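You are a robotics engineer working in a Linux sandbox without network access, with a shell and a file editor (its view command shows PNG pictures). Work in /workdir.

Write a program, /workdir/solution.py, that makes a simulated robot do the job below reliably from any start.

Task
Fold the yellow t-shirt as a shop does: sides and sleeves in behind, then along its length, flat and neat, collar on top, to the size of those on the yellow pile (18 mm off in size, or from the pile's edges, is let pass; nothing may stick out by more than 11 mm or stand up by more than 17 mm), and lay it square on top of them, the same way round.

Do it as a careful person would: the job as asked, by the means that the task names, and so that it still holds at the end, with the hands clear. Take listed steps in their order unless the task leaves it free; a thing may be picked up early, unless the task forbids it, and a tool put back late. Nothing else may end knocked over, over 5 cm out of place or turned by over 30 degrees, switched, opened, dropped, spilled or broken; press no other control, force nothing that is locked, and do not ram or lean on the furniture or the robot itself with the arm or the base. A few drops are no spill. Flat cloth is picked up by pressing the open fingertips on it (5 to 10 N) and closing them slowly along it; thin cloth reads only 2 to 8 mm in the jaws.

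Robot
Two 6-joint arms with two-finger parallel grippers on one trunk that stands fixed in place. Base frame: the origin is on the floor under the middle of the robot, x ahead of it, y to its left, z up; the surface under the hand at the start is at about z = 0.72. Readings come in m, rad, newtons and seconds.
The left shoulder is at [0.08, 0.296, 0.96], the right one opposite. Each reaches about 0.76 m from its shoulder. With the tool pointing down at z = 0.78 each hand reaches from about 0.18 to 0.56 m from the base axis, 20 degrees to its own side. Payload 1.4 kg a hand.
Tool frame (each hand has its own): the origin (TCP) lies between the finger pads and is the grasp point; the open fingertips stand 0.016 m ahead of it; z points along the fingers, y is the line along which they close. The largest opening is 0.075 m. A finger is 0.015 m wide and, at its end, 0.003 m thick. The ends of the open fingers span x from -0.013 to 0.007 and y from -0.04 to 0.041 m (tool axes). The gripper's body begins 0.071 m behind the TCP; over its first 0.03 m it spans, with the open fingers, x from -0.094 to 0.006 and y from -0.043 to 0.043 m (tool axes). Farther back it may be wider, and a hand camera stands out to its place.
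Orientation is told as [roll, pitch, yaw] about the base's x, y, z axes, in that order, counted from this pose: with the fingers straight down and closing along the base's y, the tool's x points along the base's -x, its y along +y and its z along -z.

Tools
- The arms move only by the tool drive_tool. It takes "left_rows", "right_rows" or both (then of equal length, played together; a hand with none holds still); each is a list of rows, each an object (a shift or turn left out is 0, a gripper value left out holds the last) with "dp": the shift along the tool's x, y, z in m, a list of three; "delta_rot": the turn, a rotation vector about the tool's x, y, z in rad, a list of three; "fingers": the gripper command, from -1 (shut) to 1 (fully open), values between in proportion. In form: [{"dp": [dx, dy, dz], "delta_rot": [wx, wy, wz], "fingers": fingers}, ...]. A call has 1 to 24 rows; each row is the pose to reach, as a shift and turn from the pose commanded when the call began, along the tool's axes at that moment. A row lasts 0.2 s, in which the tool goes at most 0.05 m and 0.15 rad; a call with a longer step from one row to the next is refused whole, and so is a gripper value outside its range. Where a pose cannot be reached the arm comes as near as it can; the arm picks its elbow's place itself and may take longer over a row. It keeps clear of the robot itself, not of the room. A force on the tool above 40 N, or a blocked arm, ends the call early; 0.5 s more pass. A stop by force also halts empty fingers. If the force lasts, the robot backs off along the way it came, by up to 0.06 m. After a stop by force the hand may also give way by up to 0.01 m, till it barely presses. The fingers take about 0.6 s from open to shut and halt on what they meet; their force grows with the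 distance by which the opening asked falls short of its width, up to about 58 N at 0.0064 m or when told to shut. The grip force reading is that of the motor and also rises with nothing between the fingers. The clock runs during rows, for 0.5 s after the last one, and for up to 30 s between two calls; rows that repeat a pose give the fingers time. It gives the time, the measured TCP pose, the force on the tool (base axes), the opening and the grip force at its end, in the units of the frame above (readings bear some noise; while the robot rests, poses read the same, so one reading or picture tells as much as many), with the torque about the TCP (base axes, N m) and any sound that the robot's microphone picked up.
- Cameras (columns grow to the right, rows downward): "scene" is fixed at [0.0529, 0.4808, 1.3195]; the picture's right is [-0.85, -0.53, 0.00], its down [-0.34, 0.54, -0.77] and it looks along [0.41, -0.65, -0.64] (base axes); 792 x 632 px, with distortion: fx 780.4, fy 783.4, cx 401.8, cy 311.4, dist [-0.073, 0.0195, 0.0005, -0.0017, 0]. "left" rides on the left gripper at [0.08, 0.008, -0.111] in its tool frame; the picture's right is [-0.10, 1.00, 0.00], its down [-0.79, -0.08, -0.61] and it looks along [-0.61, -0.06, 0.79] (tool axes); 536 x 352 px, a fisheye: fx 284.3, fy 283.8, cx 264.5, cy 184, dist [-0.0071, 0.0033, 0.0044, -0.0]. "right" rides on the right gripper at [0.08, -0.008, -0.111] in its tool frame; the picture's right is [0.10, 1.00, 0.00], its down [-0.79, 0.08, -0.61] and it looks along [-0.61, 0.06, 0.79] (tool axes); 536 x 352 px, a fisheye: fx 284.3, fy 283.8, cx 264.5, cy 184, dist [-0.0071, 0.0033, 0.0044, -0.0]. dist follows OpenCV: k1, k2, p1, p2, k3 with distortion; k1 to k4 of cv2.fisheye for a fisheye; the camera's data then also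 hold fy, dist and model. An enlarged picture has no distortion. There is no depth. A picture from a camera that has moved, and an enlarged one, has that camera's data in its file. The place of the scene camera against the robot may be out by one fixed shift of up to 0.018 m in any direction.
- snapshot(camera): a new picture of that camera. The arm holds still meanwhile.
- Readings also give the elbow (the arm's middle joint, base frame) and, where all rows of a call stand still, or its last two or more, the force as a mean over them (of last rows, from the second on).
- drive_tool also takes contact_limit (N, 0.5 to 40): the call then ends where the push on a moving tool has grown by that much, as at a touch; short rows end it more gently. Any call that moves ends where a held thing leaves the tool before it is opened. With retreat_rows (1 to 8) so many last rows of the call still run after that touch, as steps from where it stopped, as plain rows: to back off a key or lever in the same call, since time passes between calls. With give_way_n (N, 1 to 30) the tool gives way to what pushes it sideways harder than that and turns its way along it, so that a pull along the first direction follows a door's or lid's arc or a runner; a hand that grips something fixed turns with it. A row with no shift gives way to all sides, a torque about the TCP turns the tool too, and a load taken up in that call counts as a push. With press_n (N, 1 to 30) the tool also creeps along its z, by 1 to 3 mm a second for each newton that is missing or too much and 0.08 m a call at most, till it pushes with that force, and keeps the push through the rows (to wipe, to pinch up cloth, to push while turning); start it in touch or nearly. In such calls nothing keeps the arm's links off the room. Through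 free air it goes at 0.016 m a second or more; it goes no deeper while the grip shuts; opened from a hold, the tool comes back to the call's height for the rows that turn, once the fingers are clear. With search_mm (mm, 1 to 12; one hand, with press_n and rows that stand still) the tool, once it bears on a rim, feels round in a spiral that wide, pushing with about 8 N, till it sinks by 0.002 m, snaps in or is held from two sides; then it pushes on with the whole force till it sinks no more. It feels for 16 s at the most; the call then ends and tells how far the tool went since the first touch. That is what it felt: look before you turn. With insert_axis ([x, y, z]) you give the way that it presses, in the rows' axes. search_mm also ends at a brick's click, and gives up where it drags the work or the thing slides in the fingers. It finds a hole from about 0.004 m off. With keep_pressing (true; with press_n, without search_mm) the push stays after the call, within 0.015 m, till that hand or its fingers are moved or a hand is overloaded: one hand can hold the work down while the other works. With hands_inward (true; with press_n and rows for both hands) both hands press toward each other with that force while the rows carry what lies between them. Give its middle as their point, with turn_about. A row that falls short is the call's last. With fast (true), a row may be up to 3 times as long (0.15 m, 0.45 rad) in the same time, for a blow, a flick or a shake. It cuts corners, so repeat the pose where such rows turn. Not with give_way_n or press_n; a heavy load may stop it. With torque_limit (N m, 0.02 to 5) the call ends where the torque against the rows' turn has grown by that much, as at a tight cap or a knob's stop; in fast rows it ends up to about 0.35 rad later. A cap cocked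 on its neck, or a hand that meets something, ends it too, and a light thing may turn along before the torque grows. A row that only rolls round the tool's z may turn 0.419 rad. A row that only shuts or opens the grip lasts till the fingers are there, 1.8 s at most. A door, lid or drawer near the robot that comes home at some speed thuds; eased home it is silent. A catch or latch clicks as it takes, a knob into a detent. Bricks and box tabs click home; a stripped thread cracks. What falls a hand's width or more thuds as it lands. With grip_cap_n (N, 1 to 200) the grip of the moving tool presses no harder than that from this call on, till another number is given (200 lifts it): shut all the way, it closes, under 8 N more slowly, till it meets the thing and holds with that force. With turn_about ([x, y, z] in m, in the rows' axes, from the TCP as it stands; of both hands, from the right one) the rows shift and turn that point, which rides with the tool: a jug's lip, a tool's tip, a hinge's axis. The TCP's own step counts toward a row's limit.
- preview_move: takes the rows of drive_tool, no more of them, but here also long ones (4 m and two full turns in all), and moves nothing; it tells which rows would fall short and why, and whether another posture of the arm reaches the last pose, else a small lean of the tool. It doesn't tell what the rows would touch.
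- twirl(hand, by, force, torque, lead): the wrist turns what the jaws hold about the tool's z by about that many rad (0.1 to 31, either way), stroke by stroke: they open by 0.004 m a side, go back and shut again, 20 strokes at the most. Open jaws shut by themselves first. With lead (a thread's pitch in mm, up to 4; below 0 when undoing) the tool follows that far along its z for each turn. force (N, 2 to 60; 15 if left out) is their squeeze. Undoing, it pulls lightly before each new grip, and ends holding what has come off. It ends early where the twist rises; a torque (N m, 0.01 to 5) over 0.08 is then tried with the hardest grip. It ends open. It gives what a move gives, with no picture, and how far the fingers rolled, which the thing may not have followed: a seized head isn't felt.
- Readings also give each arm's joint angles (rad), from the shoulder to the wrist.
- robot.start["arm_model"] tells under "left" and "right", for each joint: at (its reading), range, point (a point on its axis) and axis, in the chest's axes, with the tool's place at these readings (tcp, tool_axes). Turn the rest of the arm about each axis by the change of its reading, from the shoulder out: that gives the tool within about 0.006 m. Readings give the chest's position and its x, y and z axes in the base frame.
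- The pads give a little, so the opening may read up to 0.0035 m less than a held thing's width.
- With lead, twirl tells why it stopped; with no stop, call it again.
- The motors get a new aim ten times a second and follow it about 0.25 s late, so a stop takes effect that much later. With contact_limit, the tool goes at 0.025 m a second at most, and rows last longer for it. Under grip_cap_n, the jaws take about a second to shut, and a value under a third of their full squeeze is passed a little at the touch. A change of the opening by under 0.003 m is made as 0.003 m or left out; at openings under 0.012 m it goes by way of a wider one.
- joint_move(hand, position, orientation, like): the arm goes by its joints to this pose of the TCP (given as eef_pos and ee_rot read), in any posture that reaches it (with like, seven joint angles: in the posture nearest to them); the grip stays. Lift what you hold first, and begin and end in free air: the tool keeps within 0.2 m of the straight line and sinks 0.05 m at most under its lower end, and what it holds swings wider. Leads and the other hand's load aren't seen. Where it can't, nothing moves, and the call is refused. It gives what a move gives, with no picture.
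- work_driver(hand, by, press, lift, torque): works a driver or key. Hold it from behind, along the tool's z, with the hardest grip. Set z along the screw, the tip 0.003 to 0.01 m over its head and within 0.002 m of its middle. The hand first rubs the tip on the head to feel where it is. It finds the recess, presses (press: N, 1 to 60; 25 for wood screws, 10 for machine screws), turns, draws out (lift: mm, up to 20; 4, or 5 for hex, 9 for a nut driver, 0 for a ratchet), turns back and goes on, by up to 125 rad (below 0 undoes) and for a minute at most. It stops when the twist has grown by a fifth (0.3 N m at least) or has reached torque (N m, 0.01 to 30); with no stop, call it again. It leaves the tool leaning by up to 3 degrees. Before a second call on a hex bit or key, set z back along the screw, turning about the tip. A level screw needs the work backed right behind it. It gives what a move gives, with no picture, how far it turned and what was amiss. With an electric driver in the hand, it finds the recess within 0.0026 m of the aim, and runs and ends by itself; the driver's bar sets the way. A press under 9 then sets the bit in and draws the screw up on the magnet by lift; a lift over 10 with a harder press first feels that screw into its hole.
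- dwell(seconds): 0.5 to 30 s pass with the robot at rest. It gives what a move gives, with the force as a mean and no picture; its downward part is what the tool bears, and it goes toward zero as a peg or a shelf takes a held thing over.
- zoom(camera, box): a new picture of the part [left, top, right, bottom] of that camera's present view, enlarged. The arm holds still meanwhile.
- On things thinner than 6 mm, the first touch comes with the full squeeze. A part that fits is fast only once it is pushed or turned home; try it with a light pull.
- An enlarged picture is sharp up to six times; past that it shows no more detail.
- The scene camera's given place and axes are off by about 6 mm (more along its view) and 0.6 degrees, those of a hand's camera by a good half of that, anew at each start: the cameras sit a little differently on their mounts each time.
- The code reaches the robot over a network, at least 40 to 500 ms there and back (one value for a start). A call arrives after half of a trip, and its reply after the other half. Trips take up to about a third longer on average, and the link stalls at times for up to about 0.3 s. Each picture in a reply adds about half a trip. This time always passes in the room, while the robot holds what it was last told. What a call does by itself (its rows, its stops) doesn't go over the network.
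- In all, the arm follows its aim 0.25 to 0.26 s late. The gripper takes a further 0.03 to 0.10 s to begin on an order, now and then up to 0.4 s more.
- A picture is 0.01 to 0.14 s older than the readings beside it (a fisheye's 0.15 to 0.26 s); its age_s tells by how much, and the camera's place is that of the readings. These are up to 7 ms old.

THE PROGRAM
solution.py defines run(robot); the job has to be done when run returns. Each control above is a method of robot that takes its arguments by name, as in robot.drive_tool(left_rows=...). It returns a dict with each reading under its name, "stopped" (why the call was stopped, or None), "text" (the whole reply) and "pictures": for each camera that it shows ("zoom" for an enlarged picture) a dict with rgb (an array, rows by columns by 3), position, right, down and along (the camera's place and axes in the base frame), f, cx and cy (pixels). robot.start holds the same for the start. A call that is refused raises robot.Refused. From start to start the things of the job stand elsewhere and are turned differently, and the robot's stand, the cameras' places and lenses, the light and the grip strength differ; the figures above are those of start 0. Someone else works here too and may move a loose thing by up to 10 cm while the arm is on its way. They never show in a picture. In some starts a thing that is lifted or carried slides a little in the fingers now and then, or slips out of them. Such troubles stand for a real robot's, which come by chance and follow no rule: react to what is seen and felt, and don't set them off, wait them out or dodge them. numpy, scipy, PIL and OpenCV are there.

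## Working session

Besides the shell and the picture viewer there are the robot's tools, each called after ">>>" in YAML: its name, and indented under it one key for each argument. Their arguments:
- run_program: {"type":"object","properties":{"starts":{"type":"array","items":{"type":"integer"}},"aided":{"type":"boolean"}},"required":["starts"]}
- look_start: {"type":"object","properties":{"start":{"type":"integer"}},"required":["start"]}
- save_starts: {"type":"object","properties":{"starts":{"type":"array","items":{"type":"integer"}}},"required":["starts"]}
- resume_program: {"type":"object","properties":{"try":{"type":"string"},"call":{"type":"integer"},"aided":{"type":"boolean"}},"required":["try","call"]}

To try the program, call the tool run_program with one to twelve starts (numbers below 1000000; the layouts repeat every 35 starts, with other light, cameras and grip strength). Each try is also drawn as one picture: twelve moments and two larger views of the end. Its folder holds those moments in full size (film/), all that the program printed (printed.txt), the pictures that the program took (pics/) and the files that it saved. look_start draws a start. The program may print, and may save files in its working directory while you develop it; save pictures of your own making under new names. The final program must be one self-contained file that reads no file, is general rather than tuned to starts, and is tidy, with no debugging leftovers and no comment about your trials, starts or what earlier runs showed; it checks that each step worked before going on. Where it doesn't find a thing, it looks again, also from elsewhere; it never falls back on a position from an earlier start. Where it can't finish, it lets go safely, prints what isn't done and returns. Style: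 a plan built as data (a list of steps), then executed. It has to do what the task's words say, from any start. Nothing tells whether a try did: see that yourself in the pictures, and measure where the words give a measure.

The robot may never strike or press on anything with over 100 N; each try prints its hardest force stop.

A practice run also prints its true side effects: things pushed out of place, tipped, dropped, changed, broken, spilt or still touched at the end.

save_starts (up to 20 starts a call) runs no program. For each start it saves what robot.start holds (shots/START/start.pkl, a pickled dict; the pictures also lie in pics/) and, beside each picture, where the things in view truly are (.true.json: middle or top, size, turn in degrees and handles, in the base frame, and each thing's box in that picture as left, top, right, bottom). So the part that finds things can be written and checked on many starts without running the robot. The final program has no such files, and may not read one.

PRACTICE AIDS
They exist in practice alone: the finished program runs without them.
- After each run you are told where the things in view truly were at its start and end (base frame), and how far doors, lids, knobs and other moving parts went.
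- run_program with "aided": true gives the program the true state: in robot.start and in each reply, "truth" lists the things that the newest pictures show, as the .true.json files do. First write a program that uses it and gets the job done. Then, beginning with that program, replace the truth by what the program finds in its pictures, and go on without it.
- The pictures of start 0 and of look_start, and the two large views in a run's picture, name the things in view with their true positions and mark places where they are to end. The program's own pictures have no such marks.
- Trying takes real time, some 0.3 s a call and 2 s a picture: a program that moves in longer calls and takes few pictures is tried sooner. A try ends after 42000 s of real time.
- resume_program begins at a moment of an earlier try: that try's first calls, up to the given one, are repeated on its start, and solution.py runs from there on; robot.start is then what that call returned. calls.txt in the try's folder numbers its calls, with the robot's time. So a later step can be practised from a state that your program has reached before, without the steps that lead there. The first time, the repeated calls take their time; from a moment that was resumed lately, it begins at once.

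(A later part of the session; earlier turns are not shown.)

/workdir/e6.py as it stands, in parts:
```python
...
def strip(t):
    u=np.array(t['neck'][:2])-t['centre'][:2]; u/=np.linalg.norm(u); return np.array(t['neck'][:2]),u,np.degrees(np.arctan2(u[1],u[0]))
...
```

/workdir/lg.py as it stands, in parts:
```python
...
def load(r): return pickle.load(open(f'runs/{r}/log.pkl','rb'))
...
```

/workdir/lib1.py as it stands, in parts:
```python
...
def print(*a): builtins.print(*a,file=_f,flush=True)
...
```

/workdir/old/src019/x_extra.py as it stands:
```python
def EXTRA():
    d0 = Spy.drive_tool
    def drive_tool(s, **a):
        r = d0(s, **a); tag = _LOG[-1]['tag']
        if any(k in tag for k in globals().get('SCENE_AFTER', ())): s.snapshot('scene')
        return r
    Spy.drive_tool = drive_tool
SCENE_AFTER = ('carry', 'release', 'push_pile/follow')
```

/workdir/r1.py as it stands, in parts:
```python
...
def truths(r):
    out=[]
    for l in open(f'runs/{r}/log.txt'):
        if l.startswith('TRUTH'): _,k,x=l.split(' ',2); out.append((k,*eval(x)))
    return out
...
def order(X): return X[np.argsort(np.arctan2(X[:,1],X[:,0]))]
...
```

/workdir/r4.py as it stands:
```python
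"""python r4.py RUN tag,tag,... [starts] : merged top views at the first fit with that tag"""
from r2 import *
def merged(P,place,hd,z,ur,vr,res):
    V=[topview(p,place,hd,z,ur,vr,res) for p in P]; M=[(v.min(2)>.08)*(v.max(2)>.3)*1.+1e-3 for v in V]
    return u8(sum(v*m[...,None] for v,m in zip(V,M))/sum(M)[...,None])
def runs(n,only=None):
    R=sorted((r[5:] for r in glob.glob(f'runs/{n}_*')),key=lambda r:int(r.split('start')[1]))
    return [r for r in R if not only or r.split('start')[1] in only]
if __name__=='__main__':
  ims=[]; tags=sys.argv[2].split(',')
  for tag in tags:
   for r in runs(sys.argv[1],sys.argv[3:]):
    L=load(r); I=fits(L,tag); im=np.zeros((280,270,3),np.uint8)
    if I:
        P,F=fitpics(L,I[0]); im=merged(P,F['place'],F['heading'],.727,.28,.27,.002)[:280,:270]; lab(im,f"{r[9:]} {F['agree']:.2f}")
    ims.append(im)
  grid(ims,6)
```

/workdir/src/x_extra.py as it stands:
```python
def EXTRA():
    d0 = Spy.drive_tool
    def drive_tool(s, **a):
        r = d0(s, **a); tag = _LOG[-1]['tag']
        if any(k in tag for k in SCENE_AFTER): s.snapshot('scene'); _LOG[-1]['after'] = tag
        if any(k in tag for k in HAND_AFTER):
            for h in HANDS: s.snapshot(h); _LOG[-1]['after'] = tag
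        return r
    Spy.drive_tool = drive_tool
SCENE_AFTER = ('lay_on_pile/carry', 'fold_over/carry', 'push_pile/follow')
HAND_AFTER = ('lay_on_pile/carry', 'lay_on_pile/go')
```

View /workdir/v/m.jpg

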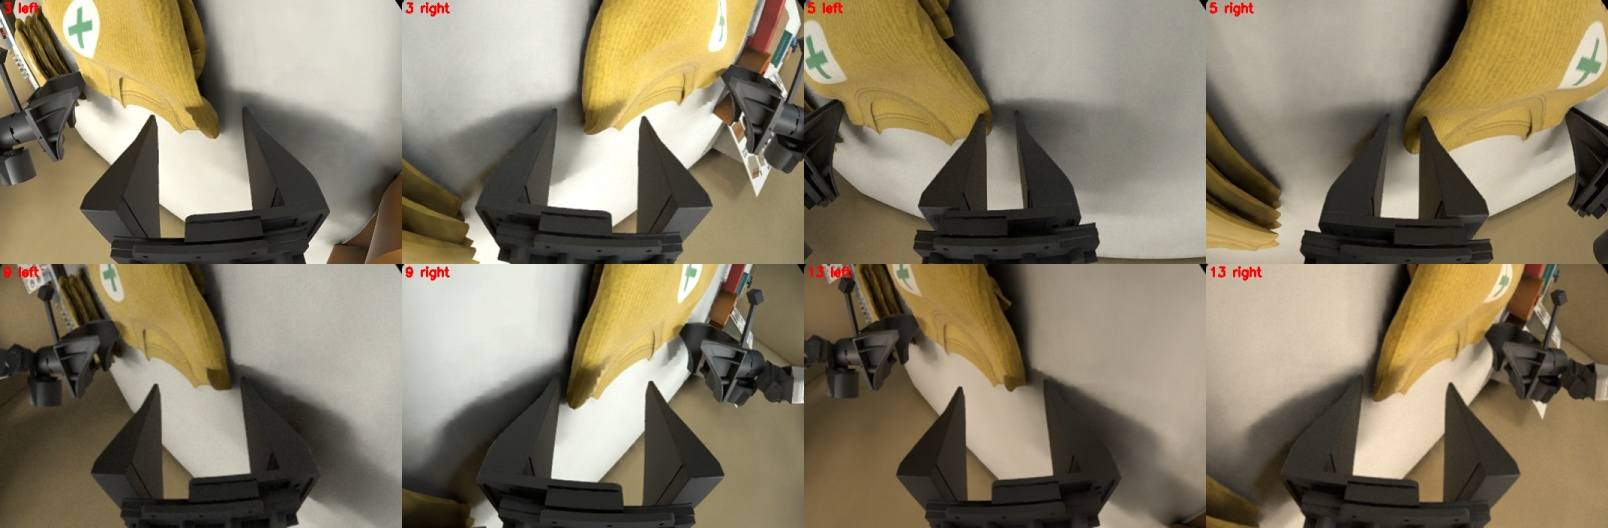

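```bash
cd /workdir; for n in 015 016 017 018 019; do for d in runs/${n}_*; do echo -n "${d:5} "; head -1 $d/log.txt | cut -c1-230; done; done; grep -n "FOLD_SPAN" old/src017/e_job.py old/src019/e_job.py | head; sed -n '/def fold_onto_pile/,/^def shirt_is/p' old/src019/e_job.py; python r7.py 019 | cut -c1-210
```

```text
015_start16 VAR {'MODE': 'A'}
015_start3 VAR {'MODE': 'A'}
015_start30 VAR {'MODE': 'A'}
016_start13 VAR {'MODE': 'B'}
016_start7 VAR {'MODE': 'B'}
017_start0 VAR {'MODE': 'A', 'GRIP_IN': 0.035, 'GRIP_OPENING': 0.045, 'GRIP_FORCE': 10, 'GRIP_SWING': 0, 'FLAP_TOE': 0, 'FLAP_ARC': 0.75, 'RETURN_FORCE': 12}
017_start1 VAR {'MODE': 'A', 'GRIP_IN': 0.02, 'GRIP_OPENING': 0.06, 'GRIP_FORCE': 10, 'GRIP_SWING': 12, 'FLAP_TOE': 40, 'FLAP_ARC': 0.75, 'RETURN_FORCE': 12}
017_start13 VAR {'MODE': 'B', 'GRIP_IN': 0.04, 'GRIP_OPENING': 0.045, 'GRIP_FORCE': 10, 'GRIP_SWING': 0, 'FLAP_TOE': 40, 'FLAP_ARC': 0.6, 'RETURN_FORCE': 12}
017_start16 VAR {'MODE': 'B', 'GRIP_IN': 0.045, 'GRIP_OPENING': 0.06, 'GRIP_FORCE': 10, 'GRIP_SWING': 0, 'FLAP_TOE': 0, 'FLAP_ARC': 0.75, 'RETURN_FORCE': 12}
017_start26 VAR {'MODE': 'B', 'GRIP_IN': 0.025, 'GRIP_OPENING': 0.06, 'GRIP_FORCE': 10, 'GRIP_SWING': -10, 'FLAP_TOE': 40, 'FLAP_ARC': 0.75, 'RETURN_FORCE': 20}
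017_start3 VAR {'MODE': 'A', 'GRIP_IN': 0.03, 'GRIP_OPENING': 0.075, 'GRIP_FORCE': 10, 'GRIP_SWING': 8, 'FLAP_TOE': 0, 'FLAP_ARC': 0.6, 'RETURN_FORCE': 12}
017_start30 VAR {'MODE': 'B', 'GRIP_IN': 0.04, 'GRIP_OPENING': 0.045, 'GRIP_FORCE': 18, 'GRIP_SWING': 0, 'FLAP_TOE': 0, 'FLAP_ARC': 0.6, 'RETURN_FORCE': 20}
017_start4 VAR {'MODE': 'A', 'GRIP_IN': 0.045, 'GRIP_OPENING': 0.06, 'GRIP_FORCE': 15, 'GRIP_SWING': 0, 'FLAP_TOE': 40, 'FLAP_ARC': 0.6, 'RETURN_FORCE': 20}
017_start44 VAR {'MODE': 'B', 'GRIP_IN': 0.03, 'GRIP_OPENING': 0.06, 'GRIP_FORCE': 6, 'GRIP_SWING': -6, 'FLAP_TOE': 40, 'FLAP_ARC': 0.6, 'RETURN_FORCE': 20}
017_start5 VAR {'MODE': 'A', 'GRIP_IN': 0.028, 'GRIP_OPENING': 0.045, 'GRIP_FORCE': 10, 'GRIP_SWING': 8, 'FLAP_TOE': 0, 'FLAP_ARC': 0.75, 'RETURN_FORCE': 20}
017_start7 VAR {'MODE': 'A', 'GRIP_IN': 0.02, 'GRIP_OPENING': 0.06, 'GRIP_FORCE': 6, 'GRIP_SWING': 12, 'FLAP_TOE': 40, 'FLAP_ARC': 0.75, 'RETURN_FORCE': 20}
017_start8 VAR {'MODE': 'A', 'GRIP_IN': 0.035, 'GRIP_OPENING': 0.045, 'GRIP_FORCE': 6, 'GRIP_SWING': 0, 'FLAP_TOE': 0, 'FLAP_ARC': 0.6, 'RETURN_FORCE': 12}
018_start16 VAR {'LAY': [(0.145, 0.29, 45), (0.14, 0.235, 42), (0.01, 0.125, 33), (-0.06, 0.055, 26)], 'FOLD_SPAN': 0.12, 'FOLD_TILTS': (32, 28), 'FOLD_FORCE': 20, 'FOLD_OPENING': 0.06}
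018_start26 VAR {'LAY': [(0.145, 0.29, 45), (0.14, 0.235, 42), (0.01, 0.125, 33), (-0.06, 0.055, 26)], 'FOLD_SPAN': 0.16, 'FOLD_TILTS': (25, 20), 'FOLD_FORCE': 12, 'FOLD_OPENING': 0.05}
018_start4 VAR {'LAY': [(0.25, 0.26, 45), (0.235, 0.185, 42), (0.13, 0.085, 33), (0.02, 0.04, 27)], 'FOLD_SPAN': 0.12, 'FOLD_TILTS': (32, 28), 'FOLD_FORCE': 12, 'FOLD_OPENING': 0.05}
018_start5 VAR {'LAY': [(0.145, 0.29, 45), (0.14, 0.235, 42), (0.01, 0.125, 33), (-0.06, 0.055, 26)], 'FOLD_SPAN': 0.12, 'FOLD_TILTS': (32, 28), 'FOLD_FORCE': 12, 'FOLD_OPENING': 0.05}
018_start9 VAR {'LAY': [(0.25, 0.26, 45), (0.235, 0.185, 42), (0.13, 0.085, 33), (0.02, 0.04, 27)], 'FOLD_SPAN': 0.12, 'FOLD_TILTS': (32, 28), 'FOLD_FORCE': 20, 'FOLD_OPENING': 0.06}
019_start13 VAR {'LAY': [(0.25, 0.26, 45), (0.235, 0.185, 42), (0.13, 0.085, 33), (0.02, 0.04, 27)], 'FOLD_SPAN': 0.16, 'FOLD_TILTS': (25, 20), 'FOLD_FORCE': 12, 'FOLD_OPENING': 0.05}
019_start16 VAR {'LAY': [(0.145, 0.29, 45), (0.14, 0.235, 42), (0.01, 0.125, 33), (-0.06, 0.055, 26)], 'FOLD_SPAN': 0.12, 'FOLD_TILTS': (32, 28), 'FOLD_FORCE': 20, 'FOLD_OPENING': 0.06}
019_start26 VAR {'LAY': [(0.145, 0.29, 45), (0.14, 0.235, 42), (0.01, 0.125, 33), (-0.06, 0.055, 26)], 'FOLD_SPAN': 0.16, 'FOLD_TILTS': (25, 20), 'FOLD_FORCE': 12, 'FOLD_OPENING': 0.05}
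019_start29 VAR {'LAY': [(0.145, 0.29, 45), (0.14, 0.235, 42), (0.01, 0.125, 33), (-0.06, 0.055, 26)], 'FOLD_SPAN': 0.16, 'FOLD_TILTS': (25, 20), 'FOLD_FORCE': 20, 'FOLD_OPENING': 0.06}
019_start3 VAR {'LAY': [(0.19, 0.27, 45), (0.18, 0.195, 42), (0.1, 0.125, 35), (0.0, 0.06, 28)], 'FOLD_SPAN': 0.12, 'FOLD_TILTS': (32, 28), 'FOLD_FORCE': 12, 'FOLD_OPENING': 0.05}
019_start30 VAR {'LAY': [(0.19, 0.27, 45), (0.18, 0.195, 42), (0.1, 0.125, 35), (0.0, 0.06, 28)], 'FOLD_SPAN': 0.12, 'FOLD_TILTS': (32, 28), 'FOLD_FORCE': 20, 'FOLD_OPENING': 0.06}
019_start34 VAR {'LAY': [(0.19, 0.27, 45), (0.18, 0.195, 42), (0.1, 0.125, 35), (0.0, 0.06, 28)], 'FOLD_SPAN': 0.16, 'FOLD_TILTS': (25, 20), 'FOLD_FORCE': 20, 'FOLD_OPENING': 0.06}
019_start4 VAR {'LAY': [(0.25, 0.26, 45), (0.235, 0.185, 42), (0.13, 0.085, 33), (0.02, 0.04, 27)], 'FOLD_SPAN': 0.12, 'FOLD_TILTS': (32, 28), 'FOLD_FORCE': 12, 'FOLD_OPENING': 0.05}
019_start5 VAR {'LAY': [(0.145, 0.29, 45), (0.14, 0.235, 42), (0.01, 0.125, 33), (-0.06, 0.055, 26)], 'FOLD_SPAN': 0.12, 'FOLD_TILTS': (32, 28), 'FOLD_FORCE': 12, 'FOLD_OPENING': 0.05}
019_start7 VAR {'LAY': [(0.19, 0.27, 45), (0.18, 0.195, 42), (0.1, 0.125, 35), (0.0, 0.06, 28)], 'FOLD_SPAN': 0.16, 'FOLD_TILTS': (25, 20), 'FOLD_FORCE': 12, 'FOLD_OPENING': 0.05}
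019_start8 VAR {'LAY': [(0.25, 0.26, 45), (0.235, 0.185, 42), (0.13, 0.085, 33), (0.02, 0.04, 27)], 'FOLD_SPAN': 0.16, 'FOLD_TILTS': (25, 20), 'FOLD_FORCE': 20, 'FOLD_OPENING': 0.06}
019_start9 VAR {'LAY': [(0.25, 0.26, 45), (0.235, 0.185, 42), (0.13, 0.085, 33), (0.02, 0.04, 27)], 'FOLD_SPAN': 0.12, 'FOLD_TILTS': (32, 28), 'FOLD_FORCE': 20, 'FOLD_OPENING': 0.06}
old/src019/e_job.py:15:FOLD_SPAN, FOLD_TILTS, FOLD_OPENING, FOLD_FORCE = 0.16, (25, 20), 0.05, 15
old/src019/e_job.py:202:    def across(height, span=FOLD_SPAN, swing=0):
old/src019/e_job.py:209:        return [*job.pile.at(along, 0), PILE_TOP + height, job.pile.heading, FOLD_SPAN, swing, FOLD_TILTS[0] + 5 * (height > 0.2), FOLD_TILTS[1]]
old/src019/e_job.py:214:    job.take(lambda height: abreast(across(height, FOLD_SPAN + max(height - 0.04, 0)), True), (0.14, 0.04), FOLD_OPENING, FOLD_FORCE)
def fold_onto_pile(job):
    """Hang the strip from its middle, and lay both halves on the pile, the hem's half below."""
    hands = job.hands

    def across(height, span=FOLD_SPAN, swing=0):
        hem, middle, shoulder = ((job.shirt.at(u, HALF) + job.shirt.at(u, -HALF)) / 2 for u in (HEM, 0, SHOULDER))
        heading = bearing(shoulder - hem)
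        middle += unit(heading) * ((job.shirt.at(BADGE, 0) - middle) @ unit(heading) - BADGE + FOLD_AT)
        return [*middle, STRIP.top + height, heading, span, swing, *FOLD_TILTS]

    def on_pile(along, height, swing):
        return [*job.pile.at(along, 0), PILE_TOP + height, job.pile.heading, FOLD_SPAN, swing, FOLD_TILTS[0] + 5 * (height > 0.2), FOLD_TILTS[1]]

    def carry(waypoints, count):
        hands.carry(abreast(curve(waypoints, count), True))

    job.take(lambda height: abreast(across(height, FOLD_SPAN + max(height - 0.04, 0)), True), (0.14, 0.04), FOLD_OPENING, FOLD_FORCE)
    end = -LENGTH / 2 + (FOLD_OPENING + 0.01 * job.attempt) / 2 - 0.003
    lifted = across(0.07, swing=4)
    hanging = np.add(across(0.32, swing=32), [0.03, -0.06, 0, (job.pile.heading - job.shirt.heading) / 2, 0, 0, 0, 0])
    carry([across(0), lifted], 4)
    carry([lifted, across(0.16, swing=12), hanging, on_pile(*LAY[0])], 17)
    job.pile = job.look_again(job.pile, PILE)
    carry([on_pile(*stage) for stage in LAY[:-1]], 10)
    job.pile = job.look_again(job.pile, PILE_NEAR_HALF)
    carry([on_pile(*stage) for stage in LAY[-2:] + [(end + 0.012, 0.024, 24), (end, 0.016, 24)]], 10)
    hands.release(-0.012 * unit(job.pile.heading), 0.04)
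    hands.move({"left": PARKED, "right": [*job.pile.at(-0.05, -0.06), 0.98, job.pile.heading + 20, 0, 0]}, WIDE)
    job.pile = Thing(ON_PILE, job.pile.place, job.pile.heading)


def shirt_is_on_pile(job):
3 {'LAY': 0.19, '_SPAN': 0.12, 'FORCE': 12, 'ENING': 0.05} jaws [(7.3, 6.7)] []
    strip (-219  -56) ( 237  -91) ( 237   92) (-225   90) own (-221   13) (-211  -13) ( 140   38) ( 157  -58) 0.752
    laid  ( -89  -76) ( 126  -95) (  93  143) (-118   92) own ( 105   84   7) ( 124  -10   7) (  87   33   5) (  90    7  19) ( 124   34  -4) 0.814 0.29 pile [12, 18] 5
4 {'LAY': 0.25, '_SPAN': 0.12, 'FORCE': 12, 'ENING': 0.05} jaws [(7.5, 7.1)] []
    strip (-217  -89) ( 243  -92) ( 230   92) (-230   65) own (-227   11) (-219  -11) ( 137   48) ( 152  -76) 0.751
    laid  ( -70  -69) ( 152 -104) ( 144  126) ( -77   99) own ( 138   72  -4) ( 151  -37 -16) ( 118   27   3) ( 113  -23  14) ( 152    7 -20) 0.815 0.28 pile [28, 33] -16
5 {'LAY': 0.145, '_SPAN': 0.12, 'FORCE': 12, 'ENING': 0.05} jaws [(7.0, 6.3)] []
    strip (-223  -94) ( 250  -74) ( 234   93) (-227   84) own (-232    7) (-231   -7) ( 129   77) ( 151  -65) 0.745
    laid  (-109  -68) ( 120 -105) ( 117  116) ( -96   89) own ( 127   66   8) ( 127  -40   0) (  64   43   6) (  97  -22  12) ( 128  -25   4) 0.819 0.27 pile [4, 10] -17
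7 {'LAY': 0.19, '_SPAN': 0.16, 'FORCE': 12, 'ENING': 0.05} jaws [(6.7, 7.0)] []
    strip (-220  -95) ( 246  -83) ( 233   92) (-230   90) own (-232   17) (-228  -17) ( 132   54) ( 149  -73) 0.744
    laid  (-112  -79) ( 112 -123) ( 104  128) ( -93   87) own ( 122   53  12) ( 117  -42   9) (  90    5   9) ( 112   21   8) ( 129  -23   7) 0.819 0.3 pile [8, 13] -5
8 {'LAY': 0.25, '_SPAN': 0.16, 'FORCE': 20, 'ENING': 0.06} jaws [(5.6, 5.0)] []
    strip (-228  -88) ( 262  -55) ( 231   99) (-229   84) own (-231   17) (-231  -17) ( 122   40) ( 151  -55) 0.744
    laid  (   0  -94) ( 203 -122) ( 193  123) (   1   81) own ( 204   55 -55) ( 206  -72 -54) ( 167   -8 -43) ( 174   -5 -47) ( 210  -17 -60) 0.814 0.27 pile [47, 31] -14
9 {'LAY': 0.25, '_SPAN': 0.12, 'FORCE': 20, 'ENING': 0.06} jaws [(30.2, 29.0), (8.0, 8.3)] ['a move was stopped: stopped in row 1 (right hand): t', 'the pile is not back in its place']
    strip (-228 -101) ( 242  -91) ( 228   97) (-232   81) own (-235   13) (-229  -13) ( 138   64) ( 148  -49) 0.744
    laid  (  -2  -86) ( 187 -135) ( 194   97) (  -2   72) own ( 168   66 -60) ( 171  -43 -59) ( 159   19 -48) ( 160  -41 -26) ( 205  -22 -60) 0.819 0.26 pile [37, 24] 20
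13 {'LAY': 0.25, '_SPAN': 0.16, 'FORCE': 12, 'ENING': 0.05} jaws [(7.9, 5.5)] []
    strip (-228 -101) ( 244  -82) ( 230   99) (-231   87) own (-233   13) (-232  -13) ( 133   55) ( 152  -62) 0.74
    laid  (  -9 -100) ( 216 -120) ( 205   94) (   6   82) own ( 202   29 -51) ( 199  -39 -39) ( 173   18 -16) ( 178  -52  -7) ( 208  -38 -49) 0.812 0.25 pile [67, 60] -9
16 {'LAY': 0.145, '_SPAN': 0.12, 'FORCE': 20, 'ENING': 0.06} jaws [(4.5, 5.1)] ['a move was stopped: stopped in row 13 (right hand): ']
    strip (-223  -73) ( 244  -52) ( 219   90) (-244   84) own (-231    8) (-179   -8) ( 122   64) ( 138  -12) 0.759
    laid  (-117  -80) ( 112 -104) ( 117  107) ( -97   98) own (  68  -32   4) (  66  -25   9) (  79   16  14) (  56  -28  18) ( 155    8 -10) 0.829 0.29 pile [4, 10] -9
26 {'LAY': 0.145, '_SPAN': 0.16, 'FORCE': 12, 'ENING': 0.05} jaws [(4.8, 6.1)] []
    strip (-224  -91) ( 262  -55) ( 231  101) (-227   86) own (-226   12) (-233  -12) ( 122   69) ( 154  -43) 0.744
    laid  ( -98  -84) ( 120 -120) ( 107  126) ( -99   84) own ( 122   57   8) ( 131  -99 -15) (  88   25   7) ( 100    4  12) ( 129   -8   1) 0.818 0.29 pile [8, 13] 9
29 {'LAY': 0.145, '_SPAN': 0.16, 'FORCE': 20, 'ENING': 0.06} jaws [(3.9, 4.7)] []
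    strip (-204  -72) ( 255  -54) ( 221   97) (-232   84) own (-226   15) (-172  -15) ( 140   42) ( 144  -65) 0.756
    laid  (-116  -96) ( 104 -121) ( 117  110) (-110   98) own (  73   19   2) (  72  -74   1) (  79  -29   8) (  63  -26  22) ( 149   12  -7) 0.83 0.33 pile [7, 13] 5
30 {'LAY': 0.19, '_SPAN': 0.12, 'FORCE': 20, 'ENING': 0.06} jaws [(28.8, 28.5), (8.7, 7.7)] ['a move was stopped: stopped in row 1 (right hand): t']
    strip (-224  -84) ( 241  -94) ( 232   92) (-231   73) own (-230    7) (-222   -7) ( 127   37) ( 150  -66) 0.752
    laid  (-119  -63) ( 109 -114) ( 118  103) (-111   84) own (  89   69   4) (  90  -27   6) (  51   41   5) (  73  -37  16) ( 126   -9  -5) 0.827 0.28 pile [5, 10] -6
34 {'LAY': 0.19, '_SPAN': 0.16, 'FORCE': 20, 'ENING': 0.06} jaws [(6.4, 4.4)] []
    strip (-230  -83) ( 234 -109) ( 233   92) (-230   82) own (-231   12) (-221  -12) ( 151   39) ( 148  -64) 0.744
    laid  (-104  -77) ( 111 -122) ( 119  120) (-102  103) own ( 124   67  10) ( 113  -21  10) ( 101    0   7) (  89   12  14) ( 130   20  -2) 0.813 0.31 pile [19, 26] -18
```

```bash
cd /workdir; grep -l "TRUTH pat" runs/*/log.txt | head; python - <<'E'
from r4 import *
import glob
for p in sorted(glob.glob('runs/01[4-8]_*/log.txt')):
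    r=p.split('/')[1]
    try: T=truths(r)
    except Exception as e: continue
    print(r,[(k[:9],t['top_z']) for k,t,pl in T if t and 'top_z' in t][2:])
E
sed -n '/^def pat/,/^def [a-z]*_/p' old/src019/e_job.py old/src017/e_job.py src/x_extra.py | head -30; grep -n "def pat" -r . --include=*.py | head; cat shots/0/pics/*right*.true.json | head -c 1500
```

```text
runs/014_start44/log.txt
runs/014_start57/log.txt
runs/014_start65/log.txt
014_start215 [('turn_shir', 0.755), ('return_pi', 0.755)]
014_start35 [('fold_side', 0.748), ('turn_stri', 0.75), ('fetch_pil', 0.75), ('fold_onto', 0.823), ('return_pi', 0.821), ('return_pi', 0.821), ('return_pi', 0.821)]
014_start38 [('fold_side', 0.743), ('turn_stri', 0.743), ('fetch_pil', 0.743), ('fold_onto', 0.817), ('return_pi', 0.819)]
014_start42 [('fold_side', 0.743), ('turn_stri', 0.744), ('fetch_pil', 0.744), ('fold_onto', 0.82), ('return_pi', 0.809), ('return_pi', 0.809)]
014_start43 [('fold_side', 0.743), ('turn_stri', 0.741), ('fetch_pil', 0.741), ('fold_onto', 0.821), ('return_pi', 0.817), ('return_pi', 0.817)]
014_start44 [('fold_side', 0.75), ('turn_stri', 0.75), ('fetch_pil', 0.75), ('fold_onto', 0.824), ('pat', 0.823), ('return_pi', 0.823)]
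014_start48 [('fold_side', 0.768), ('turn_stri', 0.772), ('fetch_pil', 0.772), ('fold_onto', 0.835), ('return_pi', 0.821)]
014_start51 [('fold_side', 0.753), ('turn_stri', 0.752), ('fetch_pil', 0.752), ('return_pi', 0.817), ('return_pi', 0.817), ('return_pi', 0.817), ('return_pi', 0.817)]
014_start57 [('fold_side', 0.748), ('turn_stri', 0.745), ('fetch_pil', 0.745), ('fold_onto', 0.82), ('pat', 0.818), ('return_pi', 0.818)]
014_start61 [('turn_shir', 0.748), ('fold_side', 0.755), ('turn_stri', 0.754), ('fetch_pil', 0.754), ('fold_onto', 0.818), ('return_pi', 0.819), ('return_pi', 0.819)]
014_start64 [('fold_side', 0.757), ('turn_stri', 0.756), ('fetch_pil', 0.756), ('fold_onto', 0.82), ('return_pi', 0.82)]
014_start65 [('fold_side', 0.748), ('turn_stri', 0.754), ('fetch_pil', 0.754), ('fold_onto', 0.815), ('pat', 0.812), ('return_pi', 0.812)]
015_start16 []
015_start3 []
015_start30 []
016_start13 []
016_start7 []
017_start0 [('fold_far_', 0.747), ('fold_othe', 0.757), ('turn_stri', 0.757), ('fold_leng', 0.778), ('fetch_pil', 0.778), ('lay_on_pi', 0.845), ('return_pi', 0.837), ('return_pi', 0.837)]
017_start1 [('fold_far_', 0.753), ('fold_othe', 0.761), ('turn_stri', 0.762), ('fold_leng', 0.772), ('return_pi', 0.772)]
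017_start13 [('fold_far_', 0.76), ('fold_othe', 0.76), ('turn_stri', 0.762), ('fold_leng', 0.779), ('fetch_pil', 0.779), ('return_pi', 0.774)]
017_start16 [('fold_far_', 0.746), ('fold_othe', 0.758), ('turn_stri', 0.759), ('fold_leng', 0.783), ('fetch_pil', 0.783), ('fetch_pil', 0.783), ('fetch_pil', 0.783), ('return_pi', 0.814)]
017_start26 [('fold_far_', 0.753), ('fold_othe', 0.761), ('turn_stri', 0.761), ('fold_leng', 0.785), ('fetch_pil', 0.785), ('lay_on_pi', 0.833), ('return_pi', 0.852), ('return_pi', 0.852)]
017_start3 [('fold_far_', 0.76), ('fold_othe', 0.76), ('turn_stri', 0.76), ('fold_leng', 0.767), ('fetch_pil', 0.767), ('lay_on_pi', 0.858), ('return_pi', 0.857), ('return_pi', 0.858)]
017_start30 [('fold_far_', 0.755), ('fold_othe', 0.755), ('turn_stri', 0.754), ('fold_leng', 0.786), ('fetch_pil', 0.786), ('lay_on_pi', 0.823), ('return_pi', 0.823), ('return_pi', 0.823)]
017_start4 [('fold_far_', 0.756), ('fold_othe', 0.757), ('turn_stri', 0.756), ('fold_leng', 0.767), ('fetch_pil', 0.767), ('lay_on_pi', 0.851), ('return_pi', 0.835)]
017_start44 [('fold_far_', 0.748), ('fold_othe', 0.755), ('turn_stri', 0.754), ('fold_leng', 0.786), ('fetch_pil', 0.786), ('lay_on_pi', 0.827)]
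017_start5 [('fold_far_', 0.75), ('fold_othe', 0.756), ('turn_stri', 0.754), ('fold_leng', 0.781), ('fetch_pil', 0.781), ('fetch_pil', 0.781), ('lay_on_pi', 0.826), ('return_pi', 0.822), ('return_pi', 0.821)]
017_start7 [('fold_far_', 0.755), ('fold_othe', 0.756), ('turn_stri', 0.757), ('fold_leng', 0.773), ('return_pi', 0.773)]
017_start8 [('fold_far_', 0.744), ('fold_othe', 0.757), ('turn_stri', 0.756), ('fold_leng', 0.778), ('fetch_pil', 0.778), ('lay_on_pi', 0.838), ('return_pi', 0.835)]
018_start16 []
018_start26 []
018_start4 []
018_start5 []
018_start9 []
./runs/014_start38/solution.py:871:        def pat(job):
./runs/014_start65/solution.py:871:        def pat(job):
./runs/014_start61/solution.py:871:        def pat(job):
./runs/014_start64/solution.py:871:        def pat(job):
./runs/014_start35/solution.py:871:        def pat(job):
./runs/014_start43/solution.py:871:        def pat(job):
./runs/014_start215/solution.py:871:        def pat(job):
./runs/014_start44/solution.py:871:        def pat(job):
./runs/014_start51/solution.py:871:        def pat(job):
./runs/014_start57/solution.py:871:        def pat(job):
{"time_s": 0.0, "things": [{"name": "yellow t-shirt", "centre": [0.469, 0.071, 0.722], "corners": [[0.574, -0.212, 0.723], [0.617, 0.335, 0.723], [0.224, 0.273, 0.722], [0.196, -0.09, 0.723]], "top_z": 0.728, "own_corners": [[0.224, 0.273, 0.722], [0.196, -0.09, 0.723], [0.574, -0.212, 0.723], [0.617, 0.335, 0.723]], "lies_open": 1.0, "neck": [0.692, 0.054, 0.722], "box": [190, -37, 542, 272]}, {"name": "folded yellow t-shirt", "centre": [0.345, -0.345, 0.772], "size": [0.215, 0.244, 0.021], "yaw": -93.0, "tilt": 0, "foot_top_z": [0.761, 0.782], "box": [-26, -30, 169, 183]}, {"name": "folded yellow t-shirt", "centre": [0.354, -0.349, 0.751], "size": [0.215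, 0.244, 0.021], "yaw": -92.0, "tilt": 0, "foot_top_z": [0.739, 0.763], "box": [104, -1, 169, 176]}, {"name": "folded yellow t-shirt", "centre": [0.348, -0.345, 0.73], "size": [0.215, 0.244, 0.021], "yaw": -95.0, "tilt": 0, "foot_top_z": [0.718, 0.742], "box": [25, -26, 179, 169]}, {"name": "red tape gun", "centre": [0.364, 0.514, 0.749], "size": [0.307, 0.125, 0.058], "yaw": 10.0, "tilt": 0, "foot_top_z": [0.72, 0.778], "handles": [[0.275, 0.481, 0.749]], "box": [516, 86, 587, 234]}]}
```

```bash
cd /workdir; sed -n '/^def lay_on_pile/,/^def shirt_is/p' old/src017/e_job.py; python - <<'E'
from r4 import *
for r in runs('017'):
    L=load(r); v=eval(open(f'runs/{r}/log.txt').readline()[4:]); T=truths(r)
    P=[d for d in L if d['tag'].startswith('lay_on_pile') and d['tag'].endswith('pinch')]
    print(r[9:],v['GRIP_IN'],v['GRIP_OPENING'],v['GRIP_FORCE'],v['GRIP_SWING'],[(round(d['left_opening']*1e3,1),round(d['right_opening']*1e3,1)) for d in P],[l.strip()[8:50] for l in open(f'runs/{r}/log.txt') if l.startswith('TROUBLE')][:2])
    for k,t,pl in T:
        if t and pl and k=='lay_on_pile':
            o,h=np.array(pl[-1][0][:2]),pl[-1][1]
            print('    laid ',f(order(loc(t['corners'],o,h))),'own',f(loc(t['own_corners']+[t['neck']],o,h),.782),t['top_z'],t['lies_open'])
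E
```

```text
def lay_on_pile(job):
    """Hang the folded shirt from the corners of its open end, and lay it on the pile from the fold on."""
    hands, sign = job.hands, 1 if MODE == "A" else -1
    job.find_shirt()

    def places():
        return [job.shirt.at(LENGTH / 2 - GRIP_IN, v * sign) for v in (-GRIP_SIDE, GRIP_SIDE)]

    def over(height):
        return [*between(*places(), PACKET.top + height), GRIP_SWING * (height < 0.1), *stance]

    def on_pile(u, height, swing):
        return [*job.pile.at(u, 0), PILE_TOP + height, job.pile.heading, span, swing, *FACING]

    stance = FACING if MODE == "A" else (70, *job.tilts(places(), job.shirt.heading, 70, FACING[1:]))
    job.take(lambda height: abreast(over(height)), (0.13, 0.05), GRIP_OPENING, GRIP_FORCE)
    length = np.linalg.norm(job.shirt.at(LENGTH / 2, 0) - job.shirt.at(-LENGTH / 2, 0))
    begin, lifted = over(0), np.add(over(0.07), [0.01 * sign, 0, 0, 0, 0, 0, 0, 0, 0])
    span, end = begin[4], length / 2 - GRIP_IN - GRIP_OPENING / 2 - 0.005
    hanging = [0.38, begin[1] - 0.03, TABLE + 0.29, begin[3] / 2, span, 10, *FACING]
    hands.carry(abreast(curve([begin, lifted], 4)))
    hands.carry(abreast(curve([lifted, hanging], 8)))
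    hands.carry(abreast(curve([hanging, on_pile(-0.125, 0.24, 5)], 11)))
    job.pile = job.look_again(job.pile, PILE)
    halfway = on_pile(-0.03, 0.115, 5)
    hands.carry(abreast(curve([on_pile(-0.125, 0.24, 5), on_pile(-0.12, 0.195, 5), halfway], 8)))
    job.pile = job.look_again(job.pile, PILE_FAR_END)
    hands.carry(abreast(curve([halfway, on_pile(end - 0.025, 0.045, 10), on_pile(end, 0.02, 12)], 9)))
    hands.release(0.015 * unit(job.pile.heading), 0.04)
    hands.move({"left": PARKED, "right": [*job.pile.at(-0.05, -0.06), 0.96, job.pile.heading + 20, 0, 0]}, WIDE)
    job.pile = Thing(ON_PILE, job.pile.place, job.pile.heading)


def shirt_is_on_pile(job):
0 0.035 0.045 10 0 [(0.0, 3.9), (4.6, 7.8)] ['the left hand holds no cloth', 'the pile is not to be seen as it should li']
    laid  (-129  -73) (  46  -99) (  64   94) ( -85   80) own (  75   78  10) (  49  -52  20) (  -6   76  16) ( -41  -43  21) (  30   41  36) 0.845 0.2
1 0.02 0.06 10 12 [] ['the left hand does not get where it should', 'a move was stopped: stopped in row 1 (left']
3 0.03 0.075 10 8 [(1.5, 4.3)] ['the pile is not to be seen as it should li', 'the pile is not to be seen as it should li']
    laid  (   1 -117) (  82  -73) (-103  151) (-157   52) own (   7   61   2) (-112  148 -60) ( -47  -36  47) ( -34    3  15) (  31  -74  16) 0.858 0.21
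4 0.045 0.06 15 0 [(6.8, 8.8)] ['the left hand holds no cloth']
    laid  (-110 -125) (  79 -108) (  72  106) (-109   61) own (  68   76  24) (  55  -66  30) ( -29   44  28) (  11  -27   5) (  16    1  46) 0.851 0.25
5 0.028 0.045 10 8 [(4.1, 4.7)] ['the pile is not within reach of both hands', 'the pile is not back in its place']
    laid  ( -23  -93) ( 128  -20) ( -71  248) (-132  177) own ( -65  246 -42) (  62  145 -57) (   6   50  24) ( -46  114  -2) ( 103   32   2) 0.826 0.34
7 0.02 0.06 6 12 [] ['the left hand does not get where it should', 'a move was stopped: stopped in row 1 (left']
8 0.035 0.045 6 0 [(1.8, 3.2), (2.4, 4.4)] ['the left hand holds no cloth']
    laid  (-101 -123) (  95  -54) (  69  100) (-128   49) own ( -37    7   1) (  37  -45   7) (   9   64   9) (   2  -10  15) (  84   43   2) 0.838 0.23
13 0.04 0.045 10 0 [(0.0, 1.7), (1.4, 3.8)] ['the left hand holds no cloth', 'the left hand holds no cloth']
16 0.045 0.06 10 0 [(3.9, 1.5)] ['the pile is not within reach of both hands', 'the pile is not within reach of both hands']
26 0.025 0.06 10 -10 [(5.0, 4.6)] ['the right hand holds no cloth', 'the pile is not to be seen as it should li']
    laid  (  38  -91) (  79   99) (-135  179) (-205   76) own (  65   59  27) (  38   -5  13) ( -92  150 -43) ( -74  146 -12) (-100  117 -58) 0.833 0.32
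30 0.04 0.045 18 0 [(4.7, 5.0)] ['the pile is not to be seen as it should li', 'the pile is not to be seen as it should li']
    laid  (-221   -7) (  44 -104) (  73   99) (-145  160) own (  58   85  25) (  37  -33  16) (-136  111 -42) (-146   63 -11) (-122   78 -59) 0.823 0.35
44 0.03 0.06 6 -6 [(1.7, 1.8)] ['the right hand does not get where it shoul', 'the right hand does not get where it shoul']
    laid  ( -62  -81) (  48  -77) ( -83  233) (-226  145) own (  56   57  10) (  24  -37  10) ( -83  190 -43) (-134  178 -25) ( -99  147 -60) 0.827 0.28
```

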